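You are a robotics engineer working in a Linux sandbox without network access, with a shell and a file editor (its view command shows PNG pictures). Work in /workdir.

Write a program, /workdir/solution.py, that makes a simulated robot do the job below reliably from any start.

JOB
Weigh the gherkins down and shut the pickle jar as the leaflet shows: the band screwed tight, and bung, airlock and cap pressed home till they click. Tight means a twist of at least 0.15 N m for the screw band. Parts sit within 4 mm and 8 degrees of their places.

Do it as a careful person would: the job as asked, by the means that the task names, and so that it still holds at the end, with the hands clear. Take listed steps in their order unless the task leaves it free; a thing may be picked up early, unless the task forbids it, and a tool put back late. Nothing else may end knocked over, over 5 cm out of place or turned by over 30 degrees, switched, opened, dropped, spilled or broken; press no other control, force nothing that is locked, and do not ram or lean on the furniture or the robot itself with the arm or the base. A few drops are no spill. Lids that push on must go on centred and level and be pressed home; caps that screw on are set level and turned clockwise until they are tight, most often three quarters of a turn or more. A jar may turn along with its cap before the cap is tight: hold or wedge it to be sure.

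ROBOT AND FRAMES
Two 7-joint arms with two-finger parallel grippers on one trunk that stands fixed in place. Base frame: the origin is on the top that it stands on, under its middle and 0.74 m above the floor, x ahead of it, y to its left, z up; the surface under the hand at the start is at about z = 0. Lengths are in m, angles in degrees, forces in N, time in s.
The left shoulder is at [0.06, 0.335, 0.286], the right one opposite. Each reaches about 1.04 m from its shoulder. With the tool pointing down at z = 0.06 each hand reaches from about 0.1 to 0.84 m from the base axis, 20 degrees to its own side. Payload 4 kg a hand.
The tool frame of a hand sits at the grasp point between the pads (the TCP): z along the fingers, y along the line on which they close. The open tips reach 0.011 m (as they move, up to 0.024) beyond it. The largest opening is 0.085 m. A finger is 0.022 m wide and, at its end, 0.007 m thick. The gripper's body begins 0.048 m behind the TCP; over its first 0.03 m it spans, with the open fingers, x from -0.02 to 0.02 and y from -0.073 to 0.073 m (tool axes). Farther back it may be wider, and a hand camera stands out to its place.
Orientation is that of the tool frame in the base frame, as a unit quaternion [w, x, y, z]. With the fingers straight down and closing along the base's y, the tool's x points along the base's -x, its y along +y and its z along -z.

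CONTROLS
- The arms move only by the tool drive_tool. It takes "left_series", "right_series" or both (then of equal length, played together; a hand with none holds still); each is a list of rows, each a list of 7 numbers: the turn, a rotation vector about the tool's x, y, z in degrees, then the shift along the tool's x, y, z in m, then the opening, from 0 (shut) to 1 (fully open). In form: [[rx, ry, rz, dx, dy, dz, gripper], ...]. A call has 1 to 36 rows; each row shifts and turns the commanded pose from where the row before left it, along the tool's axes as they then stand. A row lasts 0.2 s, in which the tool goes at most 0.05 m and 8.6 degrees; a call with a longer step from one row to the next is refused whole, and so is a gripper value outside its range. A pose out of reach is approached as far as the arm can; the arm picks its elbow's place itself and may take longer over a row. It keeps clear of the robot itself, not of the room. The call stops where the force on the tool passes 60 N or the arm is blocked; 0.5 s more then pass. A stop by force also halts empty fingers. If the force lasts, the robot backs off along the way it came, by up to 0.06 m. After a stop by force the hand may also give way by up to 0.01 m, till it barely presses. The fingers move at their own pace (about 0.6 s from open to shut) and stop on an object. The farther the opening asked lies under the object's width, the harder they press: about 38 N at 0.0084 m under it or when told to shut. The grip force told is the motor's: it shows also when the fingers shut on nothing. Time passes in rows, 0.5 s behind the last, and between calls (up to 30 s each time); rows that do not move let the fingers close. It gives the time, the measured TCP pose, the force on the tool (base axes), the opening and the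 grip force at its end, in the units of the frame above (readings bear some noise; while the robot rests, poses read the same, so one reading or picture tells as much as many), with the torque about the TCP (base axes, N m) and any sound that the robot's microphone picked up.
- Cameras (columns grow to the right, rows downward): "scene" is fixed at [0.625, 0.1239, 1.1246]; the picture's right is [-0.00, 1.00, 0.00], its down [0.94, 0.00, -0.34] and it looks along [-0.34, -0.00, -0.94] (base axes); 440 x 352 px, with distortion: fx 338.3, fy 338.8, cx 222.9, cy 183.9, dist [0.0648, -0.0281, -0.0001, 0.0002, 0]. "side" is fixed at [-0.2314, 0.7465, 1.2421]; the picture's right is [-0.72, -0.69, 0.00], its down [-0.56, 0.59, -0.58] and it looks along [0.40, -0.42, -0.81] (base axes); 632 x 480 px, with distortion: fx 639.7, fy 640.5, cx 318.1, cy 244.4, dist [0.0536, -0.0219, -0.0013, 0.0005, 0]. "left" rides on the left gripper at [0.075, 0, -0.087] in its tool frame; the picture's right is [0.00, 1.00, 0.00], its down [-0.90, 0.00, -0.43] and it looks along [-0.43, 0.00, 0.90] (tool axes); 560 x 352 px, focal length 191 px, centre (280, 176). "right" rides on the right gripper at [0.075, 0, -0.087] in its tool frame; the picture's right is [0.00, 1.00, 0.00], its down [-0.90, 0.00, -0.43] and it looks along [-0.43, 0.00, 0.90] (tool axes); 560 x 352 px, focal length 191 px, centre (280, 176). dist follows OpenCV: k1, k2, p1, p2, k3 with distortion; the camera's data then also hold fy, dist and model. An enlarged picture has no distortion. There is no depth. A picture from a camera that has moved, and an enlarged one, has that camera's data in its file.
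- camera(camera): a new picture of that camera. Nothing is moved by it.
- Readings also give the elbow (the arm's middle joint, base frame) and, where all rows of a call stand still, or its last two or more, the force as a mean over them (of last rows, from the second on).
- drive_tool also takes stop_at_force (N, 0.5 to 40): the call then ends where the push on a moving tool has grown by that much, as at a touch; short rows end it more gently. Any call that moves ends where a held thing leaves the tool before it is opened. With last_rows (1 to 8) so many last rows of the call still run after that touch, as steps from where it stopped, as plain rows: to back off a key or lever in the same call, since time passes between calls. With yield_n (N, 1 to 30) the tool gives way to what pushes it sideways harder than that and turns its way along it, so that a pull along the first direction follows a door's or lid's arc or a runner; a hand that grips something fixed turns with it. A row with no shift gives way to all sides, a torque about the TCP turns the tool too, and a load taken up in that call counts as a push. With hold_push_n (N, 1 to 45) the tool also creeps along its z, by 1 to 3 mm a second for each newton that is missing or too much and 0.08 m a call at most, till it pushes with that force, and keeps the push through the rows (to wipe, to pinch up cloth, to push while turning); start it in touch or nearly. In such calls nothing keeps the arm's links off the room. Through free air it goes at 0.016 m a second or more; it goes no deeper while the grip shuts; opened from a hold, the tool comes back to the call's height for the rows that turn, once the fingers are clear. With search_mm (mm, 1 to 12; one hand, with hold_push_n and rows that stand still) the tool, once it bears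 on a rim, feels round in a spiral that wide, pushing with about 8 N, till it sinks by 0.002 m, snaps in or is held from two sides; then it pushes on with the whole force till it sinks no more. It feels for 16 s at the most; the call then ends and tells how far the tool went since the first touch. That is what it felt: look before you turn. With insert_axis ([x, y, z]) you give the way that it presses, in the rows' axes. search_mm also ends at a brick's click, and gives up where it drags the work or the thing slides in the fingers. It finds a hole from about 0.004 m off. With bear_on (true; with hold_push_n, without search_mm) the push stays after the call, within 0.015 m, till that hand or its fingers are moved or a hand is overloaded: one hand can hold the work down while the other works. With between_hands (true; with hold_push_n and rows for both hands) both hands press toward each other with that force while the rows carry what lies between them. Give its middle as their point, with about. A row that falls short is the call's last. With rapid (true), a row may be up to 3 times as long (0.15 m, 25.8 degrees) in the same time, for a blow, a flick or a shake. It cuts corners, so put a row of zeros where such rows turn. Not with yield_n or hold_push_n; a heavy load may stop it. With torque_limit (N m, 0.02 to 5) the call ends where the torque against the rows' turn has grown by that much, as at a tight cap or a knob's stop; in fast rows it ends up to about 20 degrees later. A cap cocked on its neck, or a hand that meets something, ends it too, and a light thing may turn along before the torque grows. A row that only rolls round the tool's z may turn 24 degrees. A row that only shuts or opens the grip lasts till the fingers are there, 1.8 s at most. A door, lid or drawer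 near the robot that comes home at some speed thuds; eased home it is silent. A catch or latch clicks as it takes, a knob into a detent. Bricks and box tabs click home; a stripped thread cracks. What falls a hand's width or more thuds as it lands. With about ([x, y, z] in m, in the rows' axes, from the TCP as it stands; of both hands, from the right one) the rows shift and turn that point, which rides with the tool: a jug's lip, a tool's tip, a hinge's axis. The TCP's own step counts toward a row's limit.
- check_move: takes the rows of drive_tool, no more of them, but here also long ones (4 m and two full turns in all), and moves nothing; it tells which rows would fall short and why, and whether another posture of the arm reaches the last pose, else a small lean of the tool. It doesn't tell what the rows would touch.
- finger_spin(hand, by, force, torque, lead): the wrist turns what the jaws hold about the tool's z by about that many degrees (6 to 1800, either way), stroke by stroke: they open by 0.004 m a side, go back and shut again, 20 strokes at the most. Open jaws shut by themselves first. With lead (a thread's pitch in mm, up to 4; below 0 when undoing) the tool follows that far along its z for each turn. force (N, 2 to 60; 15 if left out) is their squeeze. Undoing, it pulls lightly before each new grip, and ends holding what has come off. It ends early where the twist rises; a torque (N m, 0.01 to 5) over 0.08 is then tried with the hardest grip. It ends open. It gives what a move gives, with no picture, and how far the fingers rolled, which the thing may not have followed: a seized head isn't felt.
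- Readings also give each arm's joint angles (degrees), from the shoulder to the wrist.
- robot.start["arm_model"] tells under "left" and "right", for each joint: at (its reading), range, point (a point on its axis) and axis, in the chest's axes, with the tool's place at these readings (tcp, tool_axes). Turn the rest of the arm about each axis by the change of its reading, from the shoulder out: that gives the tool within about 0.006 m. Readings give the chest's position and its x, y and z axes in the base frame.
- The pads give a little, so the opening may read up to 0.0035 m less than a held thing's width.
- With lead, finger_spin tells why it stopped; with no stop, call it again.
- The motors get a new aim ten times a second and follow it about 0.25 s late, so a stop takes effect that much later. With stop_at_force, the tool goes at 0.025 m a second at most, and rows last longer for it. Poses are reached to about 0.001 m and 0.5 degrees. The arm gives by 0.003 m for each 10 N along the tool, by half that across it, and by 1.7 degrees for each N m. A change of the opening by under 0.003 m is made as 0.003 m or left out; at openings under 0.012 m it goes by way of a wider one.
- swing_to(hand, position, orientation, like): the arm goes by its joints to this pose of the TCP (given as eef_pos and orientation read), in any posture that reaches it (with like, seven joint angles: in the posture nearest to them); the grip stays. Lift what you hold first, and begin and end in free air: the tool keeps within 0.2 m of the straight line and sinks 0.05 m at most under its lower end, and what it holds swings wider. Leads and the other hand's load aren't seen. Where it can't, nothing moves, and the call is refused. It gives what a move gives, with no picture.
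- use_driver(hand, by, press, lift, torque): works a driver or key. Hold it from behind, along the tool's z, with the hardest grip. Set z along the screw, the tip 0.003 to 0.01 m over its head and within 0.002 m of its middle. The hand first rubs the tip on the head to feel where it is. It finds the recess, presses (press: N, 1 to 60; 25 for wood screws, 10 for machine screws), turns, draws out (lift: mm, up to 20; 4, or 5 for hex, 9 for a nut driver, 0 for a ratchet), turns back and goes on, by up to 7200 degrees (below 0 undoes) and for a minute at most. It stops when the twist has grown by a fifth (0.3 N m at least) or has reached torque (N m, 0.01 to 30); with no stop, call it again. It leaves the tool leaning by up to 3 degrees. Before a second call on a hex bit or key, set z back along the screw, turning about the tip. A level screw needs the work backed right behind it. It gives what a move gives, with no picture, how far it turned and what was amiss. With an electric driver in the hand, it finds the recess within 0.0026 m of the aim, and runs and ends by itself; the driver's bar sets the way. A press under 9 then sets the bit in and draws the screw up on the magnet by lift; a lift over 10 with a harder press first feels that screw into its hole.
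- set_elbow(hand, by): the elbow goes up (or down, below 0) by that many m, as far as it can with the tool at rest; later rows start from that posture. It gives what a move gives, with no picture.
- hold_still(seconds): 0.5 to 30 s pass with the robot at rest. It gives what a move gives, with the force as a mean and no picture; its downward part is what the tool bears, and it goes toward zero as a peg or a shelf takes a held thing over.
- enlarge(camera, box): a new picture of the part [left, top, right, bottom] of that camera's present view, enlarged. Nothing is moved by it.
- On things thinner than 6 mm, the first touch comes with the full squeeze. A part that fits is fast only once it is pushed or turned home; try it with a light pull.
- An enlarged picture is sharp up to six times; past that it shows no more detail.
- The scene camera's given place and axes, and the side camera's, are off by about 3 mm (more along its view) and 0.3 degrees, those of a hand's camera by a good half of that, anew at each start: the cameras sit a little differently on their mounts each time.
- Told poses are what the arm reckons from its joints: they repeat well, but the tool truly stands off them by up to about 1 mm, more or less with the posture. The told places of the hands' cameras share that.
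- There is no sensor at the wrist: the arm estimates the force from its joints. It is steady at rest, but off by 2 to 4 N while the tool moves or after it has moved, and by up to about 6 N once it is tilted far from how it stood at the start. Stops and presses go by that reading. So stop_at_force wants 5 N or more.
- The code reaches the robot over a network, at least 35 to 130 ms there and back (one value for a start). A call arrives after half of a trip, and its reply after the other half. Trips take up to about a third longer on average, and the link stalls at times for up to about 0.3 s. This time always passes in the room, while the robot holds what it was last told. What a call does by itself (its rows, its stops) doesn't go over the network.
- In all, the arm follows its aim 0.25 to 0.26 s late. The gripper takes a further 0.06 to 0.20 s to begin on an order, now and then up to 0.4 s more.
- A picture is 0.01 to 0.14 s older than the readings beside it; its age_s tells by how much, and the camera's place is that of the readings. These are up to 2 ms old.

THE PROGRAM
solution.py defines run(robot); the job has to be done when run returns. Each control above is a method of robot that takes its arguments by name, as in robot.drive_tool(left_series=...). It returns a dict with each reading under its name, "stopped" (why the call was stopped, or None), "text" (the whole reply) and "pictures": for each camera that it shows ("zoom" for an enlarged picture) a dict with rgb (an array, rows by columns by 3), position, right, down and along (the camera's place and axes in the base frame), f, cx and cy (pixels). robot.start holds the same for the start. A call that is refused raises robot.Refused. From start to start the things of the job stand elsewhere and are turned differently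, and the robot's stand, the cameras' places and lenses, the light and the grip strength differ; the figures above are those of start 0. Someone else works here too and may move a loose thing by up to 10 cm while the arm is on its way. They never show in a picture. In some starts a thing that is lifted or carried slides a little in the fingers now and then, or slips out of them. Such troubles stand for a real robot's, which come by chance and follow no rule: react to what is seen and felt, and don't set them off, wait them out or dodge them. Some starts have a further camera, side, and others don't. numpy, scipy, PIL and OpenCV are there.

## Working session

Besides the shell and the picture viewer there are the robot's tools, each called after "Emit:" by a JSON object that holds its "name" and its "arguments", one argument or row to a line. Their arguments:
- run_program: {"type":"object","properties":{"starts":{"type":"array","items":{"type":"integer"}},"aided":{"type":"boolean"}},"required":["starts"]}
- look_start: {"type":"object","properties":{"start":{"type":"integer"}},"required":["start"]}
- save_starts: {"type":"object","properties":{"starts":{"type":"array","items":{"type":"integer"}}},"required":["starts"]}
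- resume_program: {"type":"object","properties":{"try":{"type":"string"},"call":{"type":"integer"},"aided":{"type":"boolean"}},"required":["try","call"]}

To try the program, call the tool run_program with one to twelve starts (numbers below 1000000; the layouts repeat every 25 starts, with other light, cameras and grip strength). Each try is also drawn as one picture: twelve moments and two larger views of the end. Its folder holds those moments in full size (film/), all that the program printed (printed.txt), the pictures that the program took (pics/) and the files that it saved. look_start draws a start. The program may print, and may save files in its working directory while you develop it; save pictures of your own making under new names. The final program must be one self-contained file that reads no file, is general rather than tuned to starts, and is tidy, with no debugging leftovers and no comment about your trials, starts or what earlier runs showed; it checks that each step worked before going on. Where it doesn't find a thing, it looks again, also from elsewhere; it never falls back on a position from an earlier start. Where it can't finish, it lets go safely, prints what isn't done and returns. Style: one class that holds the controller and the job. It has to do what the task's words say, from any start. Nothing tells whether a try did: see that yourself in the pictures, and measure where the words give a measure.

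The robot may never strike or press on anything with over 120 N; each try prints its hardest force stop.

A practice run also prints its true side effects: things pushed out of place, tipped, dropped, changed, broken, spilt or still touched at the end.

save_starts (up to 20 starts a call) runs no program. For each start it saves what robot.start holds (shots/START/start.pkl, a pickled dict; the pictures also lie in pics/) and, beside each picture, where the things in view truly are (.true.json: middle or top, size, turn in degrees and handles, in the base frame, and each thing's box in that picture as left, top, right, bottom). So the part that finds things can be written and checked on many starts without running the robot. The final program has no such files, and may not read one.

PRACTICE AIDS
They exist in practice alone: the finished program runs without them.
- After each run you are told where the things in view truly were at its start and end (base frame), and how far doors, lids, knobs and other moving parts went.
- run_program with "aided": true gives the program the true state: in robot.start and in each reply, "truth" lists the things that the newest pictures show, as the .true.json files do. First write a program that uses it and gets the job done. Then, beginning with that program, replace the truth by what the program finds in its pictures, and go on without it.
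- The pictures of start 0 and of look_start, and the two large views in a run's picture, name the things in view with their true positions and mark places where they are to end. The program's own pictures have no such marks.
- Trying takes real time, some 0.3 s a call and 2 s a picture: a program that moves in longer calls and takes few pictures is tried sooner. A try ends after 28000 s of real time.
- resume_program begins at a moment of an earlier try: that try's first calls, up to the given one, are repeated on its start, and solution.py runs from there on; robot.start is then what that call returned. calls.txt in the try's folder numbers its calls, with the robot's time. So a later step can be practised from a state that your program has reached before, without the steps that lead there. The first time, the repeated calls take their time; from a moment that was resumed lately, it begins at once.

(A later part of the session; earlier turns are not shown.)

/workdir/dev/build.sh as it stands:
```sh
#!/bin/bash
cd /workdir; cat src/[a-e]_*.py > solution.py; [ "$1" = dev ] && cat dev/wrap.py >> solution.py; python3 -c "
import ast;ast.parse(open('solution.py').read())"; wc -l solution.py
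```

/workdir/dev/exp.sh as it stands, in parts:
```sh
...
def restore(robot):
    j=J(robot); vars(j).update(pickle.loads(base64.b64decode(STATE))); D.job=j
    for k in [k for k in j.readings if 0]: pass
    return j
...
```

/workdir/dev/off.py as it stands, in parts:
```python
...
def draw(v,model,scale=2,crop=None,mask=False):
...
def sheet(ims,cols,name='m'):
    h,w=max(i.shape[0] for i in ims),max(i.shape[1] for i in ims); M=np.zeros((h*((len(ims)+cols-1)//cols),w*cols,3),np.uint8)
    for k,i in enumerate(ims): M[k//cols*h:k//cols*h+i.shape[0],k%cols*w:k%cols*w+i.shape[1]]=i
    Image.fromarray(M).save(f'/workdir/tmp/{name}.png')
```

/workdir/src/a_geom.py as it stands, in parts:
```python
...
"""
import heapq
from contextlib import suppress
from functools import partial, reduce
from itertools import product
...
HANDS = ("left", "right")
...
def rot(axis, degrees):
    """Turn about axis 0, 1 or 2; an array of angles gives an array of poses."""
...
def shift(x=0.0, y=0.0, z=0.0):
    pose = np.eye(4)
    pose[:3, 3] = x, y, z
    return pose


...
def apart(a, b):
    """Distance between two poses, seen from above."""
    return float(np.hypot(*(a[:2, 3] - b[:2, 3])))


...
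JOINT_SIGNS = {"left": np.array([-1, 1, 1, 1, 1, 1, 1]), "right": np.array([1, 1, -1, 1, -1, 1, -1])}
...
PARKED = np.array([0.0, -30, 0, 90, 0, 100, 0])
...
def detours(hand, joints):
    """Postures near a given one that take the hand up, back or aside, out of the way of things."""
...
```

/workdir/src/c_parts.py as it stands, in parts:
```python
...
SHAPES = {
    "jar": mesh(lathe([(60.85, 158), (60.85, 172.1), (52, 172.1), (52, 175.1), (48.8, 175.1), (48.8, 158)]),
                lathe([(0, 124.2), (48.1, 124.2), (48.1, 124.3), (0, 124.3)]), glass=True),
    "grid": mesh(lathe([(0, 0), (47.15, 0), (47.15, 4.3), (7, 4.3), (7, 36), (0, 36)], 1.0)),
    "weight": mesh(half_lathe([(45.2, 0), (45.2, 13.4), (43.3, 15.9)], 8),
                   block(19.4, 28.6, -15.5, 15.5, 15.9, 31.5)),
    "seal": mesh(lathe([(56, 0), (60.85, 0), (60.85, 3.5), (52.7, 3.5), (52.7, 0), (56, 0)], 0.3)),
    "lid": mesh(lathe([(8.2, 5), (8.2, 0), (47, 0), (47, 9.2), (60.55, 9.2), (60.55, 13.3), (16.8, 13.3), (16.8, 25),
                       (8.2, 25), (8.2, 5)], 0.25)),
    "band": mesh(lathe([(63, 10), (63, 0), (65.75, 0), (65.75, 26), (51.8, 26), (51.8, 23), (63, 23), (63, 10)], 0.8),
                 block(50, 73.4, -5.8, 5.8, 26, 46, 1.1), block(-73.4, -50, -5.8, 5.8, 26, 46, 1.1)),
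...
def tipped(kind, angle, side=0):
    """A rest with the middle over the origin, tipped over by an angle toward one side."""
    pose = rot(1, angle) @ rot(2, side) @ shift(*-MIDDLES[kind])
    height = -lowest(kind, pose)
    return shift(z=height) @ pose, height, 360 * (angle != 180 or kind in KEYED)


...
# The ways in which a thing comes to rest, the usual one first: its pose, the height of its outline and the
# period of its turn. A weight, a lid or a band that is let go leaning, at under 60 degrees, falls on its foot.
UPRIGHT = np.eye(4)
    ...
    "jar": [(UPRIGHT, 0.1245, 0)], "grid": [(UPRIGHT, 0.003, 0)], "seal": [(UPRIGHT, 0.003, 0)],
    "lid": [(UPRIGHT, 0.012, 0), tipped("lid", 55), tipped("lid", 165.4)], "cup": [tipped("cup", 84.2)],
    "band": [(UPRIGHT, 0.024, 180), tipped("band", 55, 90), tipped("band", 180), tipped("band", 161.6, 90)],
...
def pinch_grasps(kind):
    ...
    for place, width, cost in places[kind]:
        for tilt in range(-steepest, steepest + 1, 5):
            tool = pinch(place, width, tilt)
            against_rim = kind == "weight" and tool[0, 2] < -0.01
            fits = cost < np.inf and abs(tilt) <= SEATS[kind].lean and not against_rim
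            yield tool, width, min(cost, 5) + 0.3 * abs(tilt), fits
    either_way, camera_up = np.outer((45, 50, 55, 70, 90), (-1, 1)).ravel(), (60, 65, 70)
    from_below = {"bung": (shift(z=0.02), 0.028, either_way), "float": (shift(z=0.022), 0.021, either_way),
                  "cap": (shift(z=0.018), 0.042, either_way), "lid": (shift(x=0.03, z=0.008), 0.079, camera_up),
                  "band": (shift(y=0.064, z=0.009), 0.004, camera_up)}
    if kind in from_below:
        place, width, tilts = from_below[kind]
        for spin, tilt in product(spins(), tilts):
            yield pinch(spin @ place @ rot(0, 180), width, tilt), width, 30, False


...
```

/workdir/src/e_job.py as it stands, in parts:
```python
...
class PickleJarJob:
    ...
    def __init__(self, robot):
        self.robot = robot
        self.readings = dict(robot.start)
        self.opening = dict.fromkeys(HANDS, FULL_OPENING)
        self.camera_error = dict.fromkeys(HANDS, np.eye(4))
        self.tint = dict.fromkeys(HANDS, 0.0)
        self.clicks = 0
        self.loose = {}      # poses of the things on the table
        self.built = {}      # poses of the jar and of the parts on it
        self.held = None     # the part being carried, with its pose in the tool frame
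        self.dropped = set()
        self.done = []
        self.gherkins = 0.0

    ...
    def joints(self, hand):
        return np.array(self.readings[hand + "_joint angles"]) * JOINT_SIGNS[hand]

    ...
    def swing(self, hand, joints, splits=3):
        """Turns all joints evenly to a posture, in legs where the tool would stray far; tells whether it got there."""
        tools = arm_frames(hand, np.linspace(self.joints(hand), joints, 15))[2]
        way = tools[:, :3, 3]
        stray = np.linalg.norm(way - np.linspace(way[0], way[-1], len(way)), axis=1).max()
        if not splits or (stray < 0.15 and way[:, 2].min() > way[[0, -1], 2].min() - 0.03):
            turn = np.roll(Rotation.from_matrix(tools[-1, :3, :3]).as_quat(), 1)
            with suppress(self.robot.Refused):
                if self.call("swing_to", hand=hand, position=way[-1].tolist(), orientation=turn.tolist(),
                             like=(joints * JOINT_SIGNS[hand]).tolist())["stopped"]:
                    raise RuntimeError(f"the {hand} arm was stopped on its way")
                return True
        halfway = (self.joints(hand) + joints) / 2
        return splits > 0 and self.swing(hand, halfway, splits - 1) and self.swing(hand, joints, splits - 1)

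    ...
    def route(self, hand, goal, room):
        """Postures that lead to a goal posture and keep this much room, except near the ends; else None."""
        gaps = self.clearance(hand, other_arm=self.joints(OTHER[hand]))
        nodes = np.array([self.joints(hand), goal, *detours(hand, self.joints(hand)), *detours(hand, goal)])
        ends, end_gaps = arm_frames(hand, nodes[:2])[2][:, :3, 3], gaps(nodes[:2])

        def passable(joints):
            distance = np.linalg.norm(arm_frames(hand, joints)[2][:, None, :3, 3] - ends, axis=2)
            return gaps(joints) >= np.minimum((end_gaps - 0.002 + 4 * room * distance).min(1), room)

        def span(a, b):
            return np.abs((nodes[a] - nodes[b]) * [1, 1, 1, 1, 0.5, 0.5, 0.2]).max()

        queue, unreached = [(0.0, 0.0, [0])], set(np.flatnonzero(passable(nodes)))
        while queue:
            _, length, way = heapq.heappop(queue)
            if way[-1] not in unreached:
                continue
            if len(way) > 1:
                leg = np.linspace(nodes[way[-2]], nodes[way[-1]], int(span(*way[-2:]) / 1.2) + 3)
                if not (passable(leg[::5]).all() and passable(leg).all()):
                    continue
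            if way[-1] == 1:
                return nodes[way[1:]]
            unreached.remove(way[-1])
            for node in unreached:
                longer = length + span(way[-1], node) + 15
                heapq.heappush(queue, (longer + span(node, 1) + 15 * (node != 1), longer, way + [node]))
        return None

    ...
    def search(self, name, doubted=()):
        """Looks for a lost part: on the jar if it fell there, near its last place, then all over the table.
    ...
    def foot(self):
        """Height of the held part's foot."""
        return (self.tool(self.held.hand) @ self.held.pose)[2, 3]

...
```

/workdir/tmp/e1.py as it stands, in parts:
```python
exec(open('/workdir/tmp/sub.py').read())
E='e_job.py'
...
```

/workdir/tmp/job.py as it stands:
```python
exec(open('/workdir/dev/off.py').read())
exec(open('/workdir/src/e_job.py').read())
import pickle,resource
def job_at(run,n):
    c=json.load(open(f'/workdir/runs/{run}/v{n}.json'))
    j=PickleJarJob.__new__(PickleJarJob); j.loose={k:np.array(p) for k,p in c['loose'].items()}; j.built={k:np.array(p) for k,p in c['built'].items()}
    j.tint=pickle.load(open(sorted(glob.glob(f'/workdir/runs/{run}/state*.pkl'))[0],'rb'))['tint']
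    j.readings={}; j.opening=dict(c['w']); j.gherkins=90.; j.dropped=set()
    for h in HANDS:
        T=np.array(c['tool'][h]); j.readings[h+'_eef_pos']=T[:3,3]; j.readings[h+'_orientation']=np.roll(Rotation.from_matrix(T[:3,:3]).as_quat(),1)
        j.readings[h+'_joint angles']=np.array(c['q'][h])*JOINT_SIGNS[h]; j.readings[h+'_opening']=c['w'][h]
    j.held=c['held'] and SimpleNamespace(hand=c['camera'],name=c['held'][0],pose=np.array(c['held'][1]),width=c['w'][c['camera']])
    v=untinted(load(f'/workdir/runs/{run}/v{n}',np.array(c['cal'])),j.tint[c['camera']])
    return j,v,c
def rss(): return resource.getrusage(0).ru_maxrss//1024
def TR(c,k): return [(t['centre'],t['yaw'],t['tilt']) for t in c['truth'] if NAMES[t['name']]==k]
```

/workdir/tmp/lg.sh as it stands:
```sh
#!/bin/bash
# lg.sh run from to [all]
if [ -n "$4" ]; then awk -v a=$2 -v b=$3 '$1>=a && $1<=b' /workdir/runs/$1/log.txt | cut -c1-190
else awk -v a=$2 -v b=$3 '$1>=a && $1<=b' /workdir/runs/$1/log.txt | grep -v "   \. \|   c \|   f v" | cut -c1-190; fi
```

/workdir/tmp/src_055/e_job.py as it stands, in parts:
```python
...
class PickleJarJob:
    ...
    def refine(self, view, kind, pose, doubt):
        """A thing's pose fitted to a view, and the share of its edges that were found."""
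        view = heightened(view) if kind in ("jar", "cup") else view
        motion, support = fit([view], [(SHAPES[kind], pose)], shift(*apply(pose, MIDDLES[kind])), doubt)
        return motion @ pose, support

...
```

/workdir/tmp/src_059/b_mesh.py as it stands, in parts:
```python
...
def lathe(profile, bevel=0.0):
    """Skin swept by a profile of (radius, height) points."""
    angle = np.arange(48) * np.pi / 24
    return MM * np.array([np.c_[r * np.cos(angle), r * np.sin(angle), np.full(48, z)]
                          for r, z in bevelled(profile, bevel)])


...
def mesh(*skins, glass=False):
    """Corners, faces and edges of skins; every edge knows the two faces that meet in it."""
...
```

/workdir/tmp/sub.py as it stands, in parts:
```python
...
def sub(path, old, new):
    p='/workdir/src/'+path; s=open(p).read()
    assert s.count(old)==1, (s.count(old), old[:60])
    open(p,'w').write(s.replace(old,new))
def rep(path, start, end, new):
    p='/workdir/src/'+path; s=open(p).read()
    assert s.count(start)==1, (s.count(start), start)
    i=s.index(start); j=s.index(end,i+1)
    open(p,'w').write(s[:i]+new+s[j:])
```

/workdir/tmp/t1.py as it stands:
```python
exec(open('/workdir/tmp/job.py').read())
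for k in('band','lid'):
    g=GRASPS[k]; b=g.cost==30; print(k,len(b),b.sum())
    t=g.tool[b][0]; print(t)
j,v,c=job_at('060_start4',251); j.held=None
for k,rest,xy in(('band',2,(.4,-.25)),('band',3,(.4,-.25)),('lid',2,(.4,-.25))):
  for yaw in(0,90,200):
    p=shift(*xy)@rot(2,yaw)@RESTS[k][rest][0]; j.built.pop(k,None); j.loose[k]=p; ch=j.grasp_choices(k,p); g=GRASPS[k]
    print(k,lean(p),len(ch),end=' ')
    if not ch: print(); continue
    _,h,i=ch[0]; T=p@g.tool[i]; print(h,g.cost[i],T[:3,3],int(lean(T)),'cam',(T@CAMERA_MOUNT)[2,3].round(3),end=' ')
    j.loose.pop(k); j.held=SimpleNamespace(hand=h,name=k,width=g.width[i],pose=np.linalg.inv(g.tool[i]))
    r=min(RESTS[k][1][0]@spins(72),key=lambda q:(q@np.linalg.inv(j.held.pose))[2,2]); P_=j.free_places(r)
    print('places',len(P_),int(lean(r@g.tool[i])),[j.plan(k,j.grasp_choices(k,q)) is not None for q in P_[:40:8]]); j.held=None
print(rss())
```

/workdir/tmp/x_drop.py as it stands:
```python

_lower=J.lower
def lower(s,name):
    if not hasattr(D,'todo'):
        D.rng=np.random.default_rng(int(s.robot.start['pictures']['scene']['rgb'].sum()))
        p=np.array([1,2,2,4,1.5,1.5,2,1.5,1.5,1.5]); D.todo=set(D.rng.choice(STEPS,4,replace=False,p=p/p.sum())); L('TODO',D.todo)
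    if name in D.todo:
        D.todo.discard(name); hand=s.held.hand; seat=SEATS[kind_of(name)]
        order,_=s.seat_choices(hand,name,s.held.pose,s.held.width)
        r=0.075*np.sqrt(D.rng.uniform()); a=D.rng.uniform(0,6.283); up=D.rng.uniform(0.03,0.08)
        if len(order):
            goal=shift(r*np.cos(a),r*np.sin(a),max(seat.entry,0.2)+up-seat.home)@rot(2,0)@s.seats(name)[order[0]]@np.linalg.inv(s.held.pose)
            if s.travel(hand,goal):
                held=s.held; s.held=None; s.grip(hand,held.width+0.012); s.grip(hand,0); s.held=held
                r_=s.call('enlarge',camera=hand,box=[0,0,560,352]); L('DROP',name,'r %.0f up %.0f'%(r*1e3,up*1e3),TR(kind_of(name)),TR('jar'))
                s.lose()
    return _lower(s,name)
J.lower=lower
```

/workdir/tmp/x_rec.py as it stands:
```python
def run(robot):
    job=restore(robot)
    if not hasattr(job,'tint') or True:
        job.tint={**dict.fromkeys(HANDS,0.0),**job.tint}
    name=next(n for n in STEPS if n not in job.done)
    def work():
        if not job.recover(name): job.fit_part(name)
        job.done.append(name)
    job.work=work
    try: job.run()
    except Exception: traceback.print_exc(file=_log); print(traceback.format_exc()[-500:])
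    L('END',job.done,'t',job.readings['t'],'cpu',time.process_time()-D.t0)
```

View /workdir/tmp/m.png

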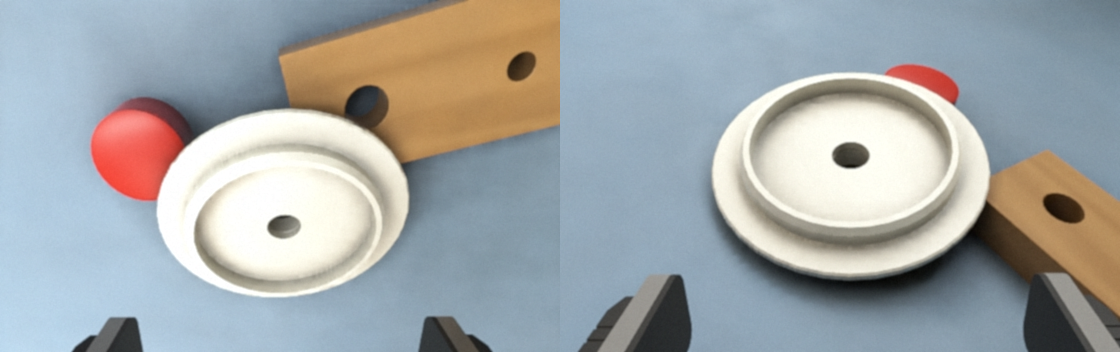

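```bash
cd /workdir; cat > tmp/ed.py <<'E'
exec(open('/workdir/tmp/sub.py').read())
rep('c_parts.py','    "lid": mesh(lathe(','    "band": mesh(','''    "lid": mesh(lathe([(8.2, 15), (8.2, 9.2), (43.8, 9.2), (43.8, 0), (47, 0), (47, 9.2), (60.55, 9.2), (60.55, 13.3),
                       (16.8, 13.3), (16.8, 25), (8.2, 25), (8.2, 15)], 0.25)),
''')
sub('c_parts.py','''"lid": (shift(x=0.03, z=0.008), 0.079, camera_up)''','''"lid": (shift(y=0.045, z=0.0075), 0.004, camera_up)''')
sub('a_geom.py','import heapq\n','import heapq\nfrom collections import deque\n')
sub('e_job.py','''        self.clicks = 0
''','''        self.trail = {hand: deque(maxlen=10) for hand in HANDS}     # the postures that each arm came through
        self.clicks = 0
''')
sub('e_job.py','''                    raise RuntimeError(f"the {hand} arm was stopped on its way")
''','''                    raise RuntimeError(f"the {hand} arm was stopped on its way")
                self.trail[hand].append(joints)
''')
sub('e_job.py','''        nodes = np.array([self.joints(hand), goal, *detours(hand, self.joints(hand)), *detours(hand, goal)])
''','''        nodes = np.array([self.joints(hand), goal, *detours(hand, self.joints(hand)), *detours(hand, goal),
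                          *self.trail[hand]])
''')
E
python tmp/ed.py; sed -i 's/j.dropped=set()/j.dropped=set(); j.trail={h:[] for h in HANDS}/' tmp/job.py; python tmp/t1.py | grep -v "^ \[\|^\[\[" | grep -v ^band; cat > tmp/t3.py <<'E'
exec(open('/workdir/tmp/job.py').read())
import re
j,v,c=job_at('062_start7',69)
q=np.array([-75.5,79.7,-2.2,135.1,67.7,63.8,138.3])*[-1,1,1,1,1,1,1]
j.readings['left_joint angles']=np.array([-75.5,79.7,-2.2,135.1,67.7,63.8,138.3])*[1,1,1,1,1,1,1]
print(j.joints('left'),np.array(c['q']['left']))
j.readings['left_joint angles']=np.array([-75.5,79.7,-2.2,135.1,67.7,63.8,138.3])*JOINT_SIGNS['left']
G=np.r_[PARKED[:6],90]
for room in(.03,.012): print(j.route('left',G,room))
j.trail['left']=[np.array(x,float) for x in([-3,-30,2,90,1,100,90],[-59,56,-25,145,60,86,147],[-76,79,-2,135,67,63,140])]
for room in(.03,.012): print(j.route('left',G,room))
su=[]
for d in sorted(glob.glob('/workdir/runs/056_*')):
    L=open(d+'/log.txt').read().split('\n')
    for i,l in enumerate(L):
        m=re.search(r'^ *(\d+) += (?:inspect|measure) (\w+) lid -> (?:True )?\(([-\d.]+),([-\d.]+),([-\d.]+) y(\S+) t([\d.]+)',l)
        if m:
            j,v,c=job_at(os.path.basename(d),m.group(1)); p=shift(*[float(m.group(i))/1e3 for i in(3,4,5)])
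            q,s=refine([v],'lid',p,(2,2,0.5,.3,.3,0)); su.append((float(re.search(r'su ([\d.]+)',L[i-1]).group(1)),round(s,2),round(apart(p,q)*1e3,2)))
print(su)
j,v,c=job_at('062_start7',42); p=shift(.3678,.3718,.028)@rot(2,-21)@rot(1,170.2)
p,s=max((refine([v],'lid',shift(.3678,.3718,.028)@rot(2,y)@rot(1,170.2),(3,3,3,5,5,0)) for y in range(0,360,30)),key=itemgetter(1)); print(s); sheet([draw(v,[(SHAPES['lid'],p)],1.6)],1)
E
python tmp/t3.py
```

```text
lid 600 48
lid 165.4 7 right 30.0 [ 0.4  -0.2   0.04] 107 cam 0.14 places 0 115 []
lid 165.4 21 right 30.0 [ 0.45 -0.25  0.04] 134 cam 0.156 places 0 114 []
lid 165.4 9 right 30.0 [ 0.43 -0.21  0.03] 122 cam 0.138 places 0 114 []
280
[ 75.5  79.7  -2.2 135.1  67.7  63.8 138.3] [-75.6  78.5  -1.7 135.3  67.3  63.1 139.9]
None
None
[[-59.  56. -25. 145.  60.  86. 147.]
 [  0. -30.   0.  90.   0. 100.  90.]]
[[-59.  56. -25. 145.  60.  86. 147.]
 [  0. -30.   0.  90.   0. 100.  90.]]
[(0.95, np.float64(0.98), 0.03), (0.95, np.float64(0.98), 0.04), (0.94, np.float64(0.97), 0.06), (0.95, np.float64(0.99), 0.05), (0.95, np.float64(0.97), 0.08), (0.94, np.float64(0.99), 0.06), (0.97, np.float64(0.98), 0.04), (0.95, np.float64(1.0), 0.06), (0.95, np.float64(0.97), 0.04), (0.96, np.float64(1.0), 0.04), (0.96, np.float64(0.98), 0.07), (0.95, np.float64(0.98), 0.04), (0.95, np.float64(0.98), 0.03), (0.96, np.float64(0.99), 0.05), (0.95, np.float64(0.98), 0.04), (0.95, np.float64(0.99), 0.05), (0.96, np.float64(0.97), 0.03), (0.94, np.float64(0.99), 0.04), (0.95, np.float64(0.97), 0.09), (0.95, np.float64(0.98), 0.06), (0.94, np.float64(0.97), 0.04), (0.94, np.float64(0.98), 0.07)]
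0.6628530568466214
```

View /workdir/tmp/m.png

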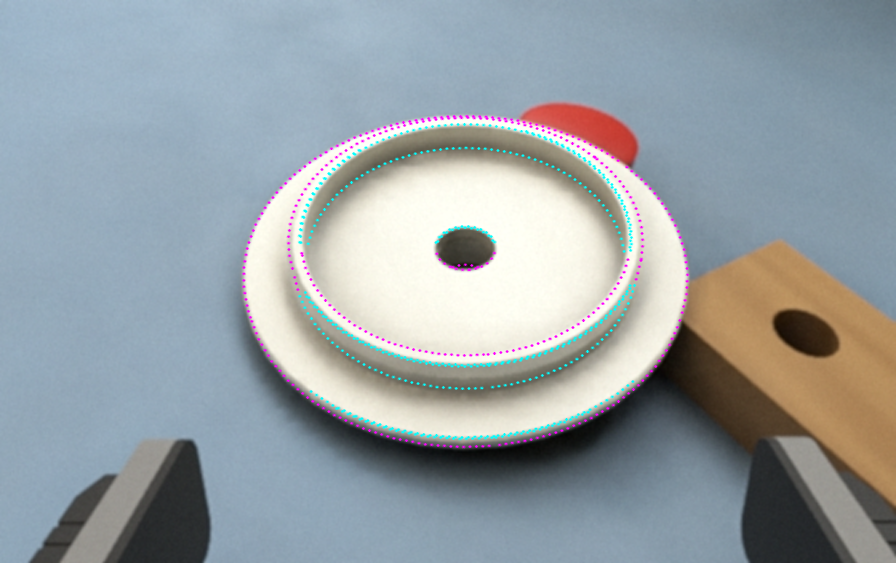

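```bash
cd /workdir; cat > tmp/ed.py <<'E'
exec(open('/workdir/tmp/sub.py').read())
sub('c_parts.py','tipped("lid", 55)','tipped("lid", 67)')
sub('c_parts.py','''A weight, a lid or a band that is let go leaning, at under 60 degrees, falls on its foot.''','''A weight, a lid or a band that is let go at one of the small leans falls on its foot.''')
E
python tmp/ed.py; python tmp/t1.py | grep "^lid"; cat >> dev/exp.sh <<'E'
E
sed -i "s/    for k in \[k for k in j.readings if 0\]: pass/    j.trail=getattr(j,'trail')/" dev/exp.sh; dev/exp.sh runs/060_start7/state248.pkl tmp/x_rec.py
```

```text
lid 600 48
lid 165.4 7 right 30.0 [ 0.4  -0.2   0.04] 107 cam 0.14 places 173 127 [True, True, True, True, True]
lid 165.4 21 right 30.0 [ 0.45 -0.25  0.04] 134 cam 0.156 places 173 126 [True, True, True, True, True]
lid 165.4 9 right 30.0 [ 0.43 -0.21  0.03] 122 cam 0.138 places 173 126 [True, True, True, True, True]
```

Emit:
{"name": "resume_program", "arguments": {
  "try": "060_start7",
  "call": 248,
  "aided": true
}}

```text
start 7: the program ran to its end; ended at 686 s after 104 calls; force stops 0; side effects: none; picture: runs/063_start7/film.png
truly, at the start (base frame, m): pressing grid middle [0.151, 0.161, 0.018], turned -142.0 degrees; marble weight middle [0.351, 0.368, 0.016], turned 173.0 degrees; marble weight middle [0.598, 0.342, 0.016], turned 130.0 degrees; rubber seal middle [0.298, -0.217, 0.002], turned 56.0 degrees; jar lid middle [0.495, -0.013, 0.013], turned -96.0 degrees; airlock float middle [0.164, 0.338, 0.022], turned 15.0 degrees; screw band middle [0.503, -0.323, 0.023], turned -78.0 degrees; rubber bung middle [0.461, 0.09, 0.011], turned 73.0 degrees; airlock cup middle [0.493, 0.159, 0.018], turned -72.0 degrees; airlock cap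 middle [0.436, 0.399, 0.012], turned -45.0 degrees; pickle jar middle [0.34, 0.1, 0.088], turned -90.0 degrees; airlock holder middle [0.43, 0.27, 0.01], turned -90.0 degrees; seal holder middle [0.285, -0.07, 0.006], turned -45.0 degrees
truly, at the end (base frame, m): pressing grid middle [0.34, 0.099, 0.144], turned -169.0 degrees; marble weight middle [0.34, 0.128, 0.146], turned 90.0 degrees; marble weight middle [0.34, 0.072, 0.146], turned -90.0 degrees; rubber seal middle [0.339, 0.101, 0.174], turned 113.0 degrees; jar lid middle [0.339, 0.1, 0.18], turned 140.0 degrees; airlock float middle [0.164, 0.338, 0.022], turned 15.0 degrees; screw band middle [0.503, -0.323, 0.023], turned -78.0 degrees; rubber bung middle [0.461, 0.09, 0.011], turned 73.0 degrees; airlock cup middle [0.493, 0.159, 0.018], turned -72.0 degrees; airlock cap middle [0.437, 0.399, 0.011], turned -45.0 degrees
Not done: band, bung, cup, float, cap
```

```bash
cd /workdir; tmp/lg.sh 063_start7 14 110 | cut -c1-150 | grep -v "= plan"
```

```text
  14   = search lid -> None (384.0,350.0,0.0 y0 t0.0)T(385,347,16 f-15 y154 t166)
  14  = recover lid -> False 
  14  { fit_part lid
  14   { pick lid
  18    = measure left lid -> True (381.8,347.4,28.9 y176 t165.8)T(385,347,16 f-15 y154 t166)
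  25    = measure left lid -> True (383.0,348.7,27.7 y176 t165.7)T(385,347,16 f-15 y154 t166)
  30     = feel left -> 0.0001245 
  31    = close_on left -> True 
  34    = measure_hold -> None lid(384.8,346.8,51.3 y176 t165.6)T(383,342,48 f13 y148 t163)
  34   = pick lid -> False 
  34   { put_aside
  36    REFUSED swing_to it found no way there; nothing moved
  41    = feel left -> 0.004197 (300.3,274.2,54.3 y137 t67.0)
  44   = put_aside -> None 
  44   { pick lid
  49    = measure left lid -> True (318.0,240.2,0.4 y-0 t0.5)T(317,239,13 f0 y-179 t0)
  56    = measure left lid -> True (316.9,238.5,0.2 y-0 t0.1)T(317,239,13 f0 y-179 t0)
  60     = feel left -> 0.0009381 
  61    = close_on left -> True 
  64    = measure_hold -> None lid(317.1,238.5,29.8 y-0 t0.0)T(317,239,43 f30 y-179 t0)
  64   = pick lid -> True 
  64   { lower lid
  65    SLIP swing_to the lid slipped out of the hand ['(343.2,289.0,120.1 y30 t164.7)', '(227.7,-335.2,516.8 y-13 t159.9)']
  65   { recover lid
  65    { search lid
  70    = search lid -> None (338.0,288.0,0.0 y0 t0.0)T(341,290,13 f0 y174 t0)
  70   = recover lid -> False 
  70   { pick lid
  74    = measure left lid -> True (340.4,289.4,-0.1 y-0 t0.1)T(341,290,13 f0 y174 t0)
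  78     = feel left -> 0.000761 
  79    = close_on left -> True 
  82    = measure_hold -> None lid(339.9,289.2,29.4 y0 t0.3)T(340,289,42 f30 y174 t0)
  82   = pick lid -> True 
  82   { lower lid
  86    = sight -> True (338.2,100.8,0.0 y0 t0.0)T(340,100,88 f0 y-90 t0)
  89    = measure_hold -> None lid(338.4,100.6,200.7 y-30 t0.1)T(339,101,214 f201 y144 t0)
  96    = feel left -> 0.00325 (338.2,100.4,167.2 y-30 t0.1)
  96   = lower lid -> True 
 103   = inspect left lid -> (338.6,100.0,167.5 y-30 t0.3) T(339,100,180 f168 y140 t0)
 103   = sits lid -> True 
 103  = fit_part lid -> None 
 104  END ['grid', 'weight 1', 'weight 2', 'seal', 'lid'] t 686.1 cpu 107.022114218
```

```bash
cd /workdir; cp -r src tmp/src_063; awk 'length>120' src/*.py; dev/build.sh dev; cat tmp/x_drop.py >> solution.py
```

```text
1848 solution.py
```

Emit:
{"name": "run_program", "arguments": {
  "starts": [1,4,6,10,11,13,14,15,16,17],
  "aided": true
}}

```text
start 1: the program ran to its end; ended at 1434 s after 844 calls; force stops 0; side effects: none; picture: runs/064_start1/film.png
truly, at the start (base frame, m): pressing grid middle [0.312, 0.506, 0.018], turned -46.0 degrees; marble weight middle [0.524, 0.259, 0.016], turned 73.0 degrees; marble weight middle [0.189, 0.209, 0.016], turned 34.0 degrees; rubber seal middle [0.224, -0.184, 0.009], turned 79.0 degrees; jar lid middle [0.487, -0.096, 0.013], turned -89.0 degrees; airlock float middle [0.457, 0.359, 0.022], turned -6.0 degrees; screw band middle [0.454, -0.404, 0.023], turned -33.0 degrees; rubber bung middle [0.507, 0.099, 0.011], turned 124.0 degrees; airlock cup middle [0.194, 0.069, 0.018], turned 154.0 degrees; airlock cap middle [0.309, 0.267, 0.012], turned -12.0 degrees; pickle jar middle [0.34,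 0.0, 0.088], turned -90.0 degrees; airlock holder middle [0.43, 0.17, 0.01], turned -90.0 degrees; seal holder middle [0.27, -0.162, 0.006], turned -69.0 degrees; leaflet middle [0.683, -0.024, 0.133], turned -87.0 degrees
truly, at the end (base frame, m): pressing grid middle [0.342, 0.001, 0.144], turned -107.0 degrees; marble weight middle [0.341, -0.029, 0.146], turned -88.0 degrees; marble weight middle [0.341, 0.029, 0.146], turned 91.0 degrees; rubber seal middle [0.34, 0.001, 0.174], turned 99.0 degrees; jar lid middle [0.34, 0.001, 0.18], turned -75.0 degrees; airlock float middle [0.34, 0.002, 0.235], turned -53.0 degrees; screw band middle [0.34, 0.001, 0.181], turned -12.0 degrees; rubber bung middle [0.34, 0.001, 0.191], turned 103.0 degrees; airlock cup middle [0.34, 0.0, 0.217], turned -166.0 degrees; airlock cap middle [0.246, 0.02, 0.021], turned 150.0 degrees
Stopped: the cap was not found within reach
Not done: cap

start 4: the program ran to its end; ended at 1462 s after 710 calls; force stops 0; side effects: none; picture: runs/064_start4/film.png
truly, at the start (base frame, m): pressing grid middle [0.311, -0.166, 0.018], turned -132.0 degrees; marble weight middle [0.175, 0.267, 0.016], turned 136.0 degrees; marble weight middle [0.357, -0.035, 0.016], turned -24.0 degrees; rubber seal middle [0.684, -0.014, 0.014], turned 160.0 degrees; jar lid middle [0.66, 0.162, 0.013], turned 4.0 degrees; airlock float middle [0.281, -0.006, 0.022], turned 168.0 degrees; screw band middle [0.944, 0.049, 0.023], turned -66.0 degrees; rubber bung middle [0.36, 0.313, 0.011], turned 106.0 degrees; airlock cup middle [0.031, 0.109, 0.018], turned -155.0 degrees; airlock cap middle [0.172, 0.079, 0.012], turned 60.0 degrees; pickle jar middle [0.5, 0.04,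 0.088], turned 0.0 degrees; airlock holder middle [0.33, 0.13, 0.01], turned 0.0 degrees; leaflet middle [0.612, 0.389, 0.133], turned 1.0 degrees; seal holder middle [0.67, -0.015, 0.006], turned 45.0 degrees
truly, at the end (base frame, m): pressing grid middle [0.498, 0.048, 0.144], turned -130.0 degrees; marble weight middle [0.47, 0.051, 0.146], turned 172.0 degrees; marble weight middle [0.525, 0.044, 0.146], turned -8.0 degrees; rubber seal middle [0.496, 0.048, 0.174], turned -168.0 degrees; jar lid middle [0.497, 0.048, 0.18], turned -20.0 degrees; airlock float middle [0.281, -0.006, 0.022], turned 168.0 degrees; screw band middle [0.497, 0.048, 0.181], turned 27.0 degrees; rubber bung middle [0.52, 0.02, 0.191], turned 142.0 degrees; airlock cup middle [0.031, 0.109, 0.018], turned -155.0 degrees; airlock cap middle [0.172, 0.079, 0.012], turned 60.0 degrees
Stopped: the bung was not found within reach
Not done: bung, cup, float, cap

start 6: the program ran to its end; ended at 1354 s after 743 calls; force stops 0; side effects: none; picture: runs/064_start6/film.png
truly, at the start (base frame, m): pressing grid middle [0.299, -0.199, 0.018], turned -163.0 degrees; marble weight middle [0.167, 0.002, 0.016], turned -100.0 degrees; marble weight middle [0.214, 0.146, 0.016], turned -18.0 degrees; rubber seal middle [0.78, -0.129, 0.002], turned 132.0 degrees; jar lid middle [0.67, 0.19, 0.013], turned 160.0 degrees; airlock float middle [0.198, -0.222, 0.022], turned -32.0 degrees; screw band middle [0.884, 0.219, 0.023], turned -177.0 degrees; rubber bung middle [0.33, 0.237, 0.011], turned 91.0 degrees; airlock cup middle [0.279, -0.018, 0.018], turned 132.0 degrees; airlock cap middle [0.429, -0.145, 0.012], turned -103.0 degrees; leaflet middle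 [0.444, 0.394, 0.133], turned 1.0 degrees; pickle jar middle [0.5, 0.04, 0.088], turned 0.0 degrees; airlock holder middle [0.33, 0.13, 0.01], turned 0.0 degrees
truly, at the end (base frame, m): pressing grid middle [0.508, 0.04, 0.144], turned -167.0 degrees; marble weight middle [0.536, 0.037, 0.146], turned -7.0 degrees; marble weight middle [0.478, 0.045, 0.146], turned 172.0 degrees; rubber seal middle [0.507, 0.042, 0.174], turned -43.0 degrees; jar lid middle [0.506, 0.042, 0.18], turned 139.0 degrees; airlock float middle [0.505, 0.041, 0.235], turned 12.0 degrees; screw band middle [0.507, 0.042, 0.181], turned 134.0 degrees; rubber bung middle [0.506, 0.042, 0.191], turned 57.0 degrees; airlock cup middle [0.506, 0.042, 0.217], turned -102.0 degrees; airlock cap middle [0.506, 0.041, 0.251], turned -88.0 degrees
The gherkins are weighed down and the jar is shut.

start 10: the program ran to its end; ended at 321 s after 160 calls; force stops 0; side effects: none; picture: runs/064_start10/film.png
truly, at the start (base frame, m): pressing grid middle [0.065, 0.107, 0.018], turned -88.0 degrees; marble weight middle [0.448, 0.194, 0.016], turned 5.0 degrees; marble weight middle [0.419, 0.385, 0.016], turned 99.0 degrees; rubber seal middle [0.053, -0.183, 0.002], turned -173.0 degrees; jar lid middle [0.468, -0.178, 0.013], turned -92.0 degrees; airlock float middle [0.532, 0.205, 0.022], turned 47.0 degrees; screw band middle [0.456, -0.369, 0.023], turned -1.0 degrees; rubber bung middle [0.149, 0.324, 0.011], turned 69.0 degrees; airlock cup middle [0.447, -0.059, 0.018], turned -150.0 degrees; airlock cap middle [0.473, 0.033, 0.012], turned -152.0 degrees; airlock holder middle [0.38, 0.12, 0.01], turned -90.0 degrees; pickle jar middle [0.29, -0.05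, 0.088], turned -90.0 degrees; leaflet middle [0.654, -0.149, 0.133], turned -87.0 degrees; seal holder middle [0.235, -0.22, 0.006], turned -45.0 degrees
truly, at the end (base frame, m): pressing grid middle [0.293, -0.05, 0.144], turned -133.0 degrees; marble weight middle [0.276, -0.044, 0.16], turned -78.0 degrees; marble weight middle [0.419, 0.385, 0.016], turned 99.0 degrees; rubber seal middle [0.053, -0.183, 0.002], turned -173.0 degrees; jar lid middle [0.468, -0.178, 0.013], turned -92.0 degrees; airlock float middle [0.532, 0.205, 0.022], turned 47.0 degrees; screw band middle [0.456, -0.369, 0.023], turned -1.0 degrees; rubber bung middle [0.149, 0.324, 0.011], turned 69.0 degrees; airlock cup middle [0.447, -0.059, 0.018], turned -150.0 degrees; airlock cap middle [0.473, 0.033, 0.012], turned -152.0 degrees
Stopped: the weight 1 was not found within reach
Not done: weight 1, weight 2, seal, lid, band, bung, cup, float, cap

start 11: the program ran to its end; ended at 1246 s after 712 calls; force stops 0; side effects: none; picture: runs/064_start11/film.png
truly, at the start (base frame, m): pressing grid middle [0.519, 0.035, 0.018], turned 5.0 degrees; marble weight middle [0.526, 0.187, 0.016], turned 27.0 degrees; marble weight middle [0.35, 0.337, 0.016], turned 8.0 degrees; rubber seal middle [0.244, -0.217, 0.012], turned 103.0 degrees; jar lid middle [0.5, -0.113, 0.013], turned -104.0 degrees; airlock float middle [0.277, 0.238, 0.022], turned 43.0 degrees; screw band middle [0.434, -0.41, 0.023], turned -114.0 degrees; rubber bung middle [0.485, 0.383, 0.011], turned 116.0 degrees; airlock cup middle [0.349, 0.147, 0.018], turned 68.0 degrees; airlock cap middle [0.208, 0.126, 0.012], turned 68.0 degrees; pickle jar middle [0.34, 0.0, 0.088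], turned -90.0 degrees; airlock holder middle [0.43, 0.17, 0.01], turned -90.0 degrees; seal holder middle [0.254, -0.193, 0.006], turned -52.0 degrees
truly, at the end (base frame, m): pressing grid middle [0.347, 0.015, 0.144], turned -28.0 degrees; marble weight middle [0.354, 0.042, 0.146], turned 74.0 degrees; marble weight middle [0.339, -0.011, 0.146], turned -106.0 degrees; rubber seal middle [0.346, 0.015, 0.174], turned 174.0 degrees; jar lid middle [0.345, 0.015, 0.18], turned -107.0 degrees; airlock float middle [0.345, 0.015, 0.235], turned 132.0 degrees; screw band middle [0.346, 0.016, 0.181], turned 19.0 degrees; rubber bung middle [0.345, 0.015, 0.191], turned 68.0 degrees; airlock cup middle [0.345, 0.015, 0.217], turned -8.0 degrees; airlock cap middle [0.345, 0.015, 0.251], turned 36.0 degrees
The gherkins are weighed down and the jar is shut.

start 13: the program ran to its end; ended at 1442 s after 733 calls; force stops 0; side effects: none; picture: runs/064_start13/film.png
truly, at the start (base frame, m): pressing grid middle [0.228, 0.242, 0.018], turned -106.0 degrees; marble weight middle [0.384, 0.468, 0.016], turned 175.0 degrees; marble weight middle [0.202, 0.392, 0.016], turned -68.0 degrees; rubber seal middle [0.148, -0.16, 0.009], turned 117.0 degrees; jar lid middle [0.41, -0.11, 0.013], turned -88.0 degrees; airlock float middle [0.192, 0.508, 0.022], turned -5.0 degrees; screw band middle [0.323, -0.355, 0.023], turned -174.0 degrees; rubber bung middle [0.133, 0.215, 0.011], turned 126.0 degrees; airlock cup middle [0.435, 0.048, 0.018], turned 97.0 degrees; airlock cap middle [0.141, 0.125, 0.012], turned -52.0 degrees; leaflet middle [0.606, 0.138, 0.133], turned -95.0 degrees; airlock holder middle [0.38, 0.22, 0.01],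 turned -90.0 degrees; pickle jar middle [0.29, 0.05, 0.088], turned -90.0 degrees; seal holder middle [0.205, -0.144, 0.006], turned -43.0 degrees
truly, at the end (base frame, m): pressing grid middle [0.291, 0.052, 0.144], turned -140.0 degrees; marble weight middle [0.293, 0.078, 0.146], turned 85.0 degrees; marble weight middle [0.289, 0.024, 0.146], turned -94.0 degrees; rubber seal middle [0.291, 0.051, 0.174], turned -157.0 degrees; jar lid middle [0.29, 0.051, 0.18], turned 159.0 degrees; airlock float middle [0.29, 0.051, 0.235], turned -50.0 degrees; screw band middle [0.29, 0.051, 0.181], turned 121.0 degrees; rubber bung middle [0.29, 0.051, 0.192], turned 156.0 degrees; airlock cup middle [0.29, 0.051, 0.217], turned 60.0 degrees; airlock cap middle [0.29, 0.051, 0.251], turned -68.0 degrees
The gherkins are weighed down and the jar is shut.

start 14: the program ran to its end; ended at 1437 s after 744 calls; force stops 0; side effects: none; picture: runs/064_start14/film.png
truly, at the start (base frame, m): pressing grid middle [0.152, 0.177, 0.018], turned 117.0 degrees; marble weight middle [0.622, 0.338, 0.016], turned 88.0 degrees; marble weight middle [0.498, 0.096, 0.016], turned -29.0 degrees; rubber seal middle [0.209, -0.191, 0.009], turned -105.0 degrees; jar lid middle [0.473, -0.137, 0.013], turned -91.0 degrees; airlock float middle [0.485, -0.038, 0.022], turned 68.0 degrees; screw band middle [0.595, -0.316, 0.023], turned 156.0 degrees; rubber bung middle [0.267, 0.253, 0.011], turned 47.0 degrees; airlock cup middle [0.178, 0.367, 0.018], turned -112.0 degrees; airlock cap middle [0.49, 0.429, 0.012], turned 165.0 degrees; pickle jar middle [0.34, 0.05, 0.088], turned -90.0 degrees; airlock holder middle [0.43, 0.22, 0.01], turned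 -90.0 degrees; seal holder middle [0.279, -0.133, 0.006], turned -40.0 degrees; leaflet middle [0.675, 0.04, 0.133], turned -92.0 degrees
truly, at the end (base frame, m): pressing grid middle [0.35, 0.049, 0.144], turned 93.0 degrees; marble weight middle [0.354, 0.077, 0.146], turned 80.0 degrees; marble weight middle [0.343, 0.021, 0.146], turned -100.0 degrees; rubber seal middle [0.348, 0.048, 0.174], turned -141.0 degrees; jar lid middle [0.348, 0.048, 0.18], turned -70.0 degrees; airlock float middle [0.348, 0.049, 0.235], turned 68.0 degrees; screw band middle [0.348, 0.049, 0.181], turned 116.0 degrees; rubber bung middle [0.348, 0.048, 0.192], turned 22.0 degrees; airlock cup middle [0.348, 0.048, 0.217], turned 15.0 degrees; airlock cap middle [0.348, 0.048, 0.251], turned 100.0 degrees
The gherkins are weighed down and the jar is shut.

start 15: the program ran to its end; ended at 1403 s after 668 calls; force stops 0; side effects: none; picture: runs/064_start15/film.png
truly, at the start (base frame, m): pressing grid middle [0.295, 0.169, 0.018], turned -174.0 degrees; marble weight middle [0.474, 0.325, 0.016], turned 134.0 degrees; marble weight middle [0.157, 0.19, 0.016], turned 88.0 degrees; rubber seal middle [0.1, -0.127, 0.009], turned -3.0 degrees; jar lid middle [0.505, 0.001, 0.013], turned 110.0 degrees; airlock float middle [0.367, 0.431, 0.022], turned 167.0 degrees; screw band middle [0.405, -0.409, 0.023], turned -69.0 degrees; rubber bung middle [0.38, 0.132, 0.011], turned 1.0 degrees; airlock cup middle [0.516, 0.16, 0.018], turned 156.0 degrees; airlock cap middle [0.229, 0.269, 0.012], turned 160.0 degrees; pickle jar middle [0.34, 0.0, 0.088], turned -90.0 degrees; airlock holder middle [0.43, 0.17, 0.01], turned -90.0 degrees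; leaflet middle [0.711, 0.029, 0.133], turned -90.0 degrees
truly, at the end (base frame, m): pressing grid middle [0.341, 0.004, 0.144], turned 152.0 degrees; marble weight middle [0.338, -0.023, 0.146], turned -95.0 degrees; marble weight middle [0.343, 0.033, 0.146], turned 85.0 degrees; rubber seal middle [0.34, 0.006, 0.174], turned 9.0 degrees; jar lid middle [0.34, 0.006, 0.18], turned 105.0 degrees; airlock float middle [0.367, 0.431, 0.022], turned 167.0 degrees; screw band middle [0.34, 0.005, 0.181], turned -133.0 degrees; rubber bung middle [0.34, 0.006, 0.191], turned -68.0 degrees; airlock cup middle [0.354, -0.022, 0.199], turned 177.0 degrees; airlock cap middle [0.229, 0.269, 0.012], turned 160.0 degrees
Stopped: the cup was not found within reach
Not done: cup, float, cap

start 16: the program ran to its end; ended at 205 s after 137 calls; force stops 0; side effects: none; picture: runs/064_start16/film.png
truly, at the start (base frame, m): pressing grid middle [0.134, 0.087, 0.018], turned 76.0 degrees; marble weight middle [0.475, 0.222, 0.016], turned 116.0 degrees; marble weight middle [0.454, 0.072, 0.016], turned -175.0 degrees; rubber seal middle [0.233, -0.312, 0.01], turned -66.0 degrees; jar lid middle [0.455, -0.266, 0.013], turned -107.0 degrees; airlock float middle [0.45, -0.011, 0.022], turned 5.0 degrees; screw band middle [0.412, -0.523, 0.023], turned -124.0 degrees; rubber bung middle [0.28, 0.335, 0.011], turned 30.0 degrees; airlock cup middle [0.277, 0.128, 0.018], turned -168.0 degrees; airlock cap middle [0.098, 0.222, 0.012], turned -131.0 degrees; leaflet middle [0.664, -0.05, 0.133], turned -90.0 degrees; seal holder middle [0.241, -0.276, 0.006], turned -11.0 degrees; pickle jar middle [0.29, -0.1, 0.088], turned -90.0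 degrees; airlock holder middle [0.38, 0.07, 0.01], turned -90.0 degrees
truly, at the end (base frame, m): pressing grid middle [0.368, -0.26, 0.019], turned 20.0 degrees; marble weight middle [0.475, 0.222, 0.016], turned 116.0 degrees; marble weight middle [0.454, 0.072, 0.016], turned -175.0 degrees; rubber seal middle [0.233, -0.312, 0.01], turned -66.0 degrees; jar lid middle [0.456, -0.267, 0.013], turned -107.0 degrees; airlock float middle [0.45, -0.011, 0.022], turned 5.0 degrees; screw band middle [0.412, -0.523, 0.023], turned -124.0 degrees; rubber bung middle [0.28, 0.335, 0.011], turned 30.0 degrees; airlock cup middle [0.277, 0.128, 0.018], turned -168.0 degrees; airlock cap middle [0.098, 0.222, 0.012], turned -131.0 degrees
Stopped: the grid was not found within reach
Not done: grid, weight 1, weight 2, seal, lid, band, bung, cup, float, cap

start 17: the program ran to its end; ended at 1228 s after 713 calls; force stops 0; side effects: none; picture: runs/064_start17/film.png
truly, at the start (base frame, m): pressing grid middle [0.215, 0.253, 0.018], turned -18.0 degrees; marble weight middle [0.458, 0.485, 0.016], turned -6.0 degrees; marble weight middle [0.543, 0.297, 0.016], turned 154.0 degrees; rubber seal middle [0.264, -0.307, 0.002], turned 17.0 degrees; jar lid middle [0.493, -0.166, 0.013], turned -70.0 degrees; airlock float middle [0.471, 0.008, 0.022], turned 46.0 degrees; screw band middle [0.502, -0.373, 0.023], turned 178.0 degrees; rubber bung middle [0.211, 0.384, 0.011], turned -67.0 degrees; airlock cup middle [0.527, 0.171, 0.018], turned -10.0 degrees; airlock cap middle [0.348, 0.264, 0.012], turned -32.0 degrees; pickle jar middle [0.34, 0.0, 0.088], turned -90.0 degrees; airlock holder middle [0.43, 0.17, 0.01], turned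 -90.0 degrees; seal holder middle [0.285, -0.17, 0.006], turned -45.0 degrees
truly, at the end (base frame, m): pressing grid middle [0.341, 0.0, 0.144], turned -49.0 degrees; marble weight middle [0.342, 0.028, 0.146], turned 88.0 degrees; marble weight middle [0.341, -0.027, 0.146], turned -91.0 degrees; rubber seal middle [0.341, 0.0, 0.174], turned -138.0 degrees; jar lid middle [0.34, 0.0, 0.18], turned -40.0 degrees; airlock float middle [0.341, 0.001, 0.235], turned 32.0 degrees; screw band middle [0.341, 0.001, 0.181], turned 169.0 degrees; rubber bung middle [0.34, 0.0, 0.192], turned -39.0 degrees; airlock cup middle [0.34, 0.0, 0.217], turned 0.0 degrees; airlock cap middle [0.304, -0.014, 0.195], turned -61.0 degrees
Stopped: the cap was not found within reach
Not done: cap
```

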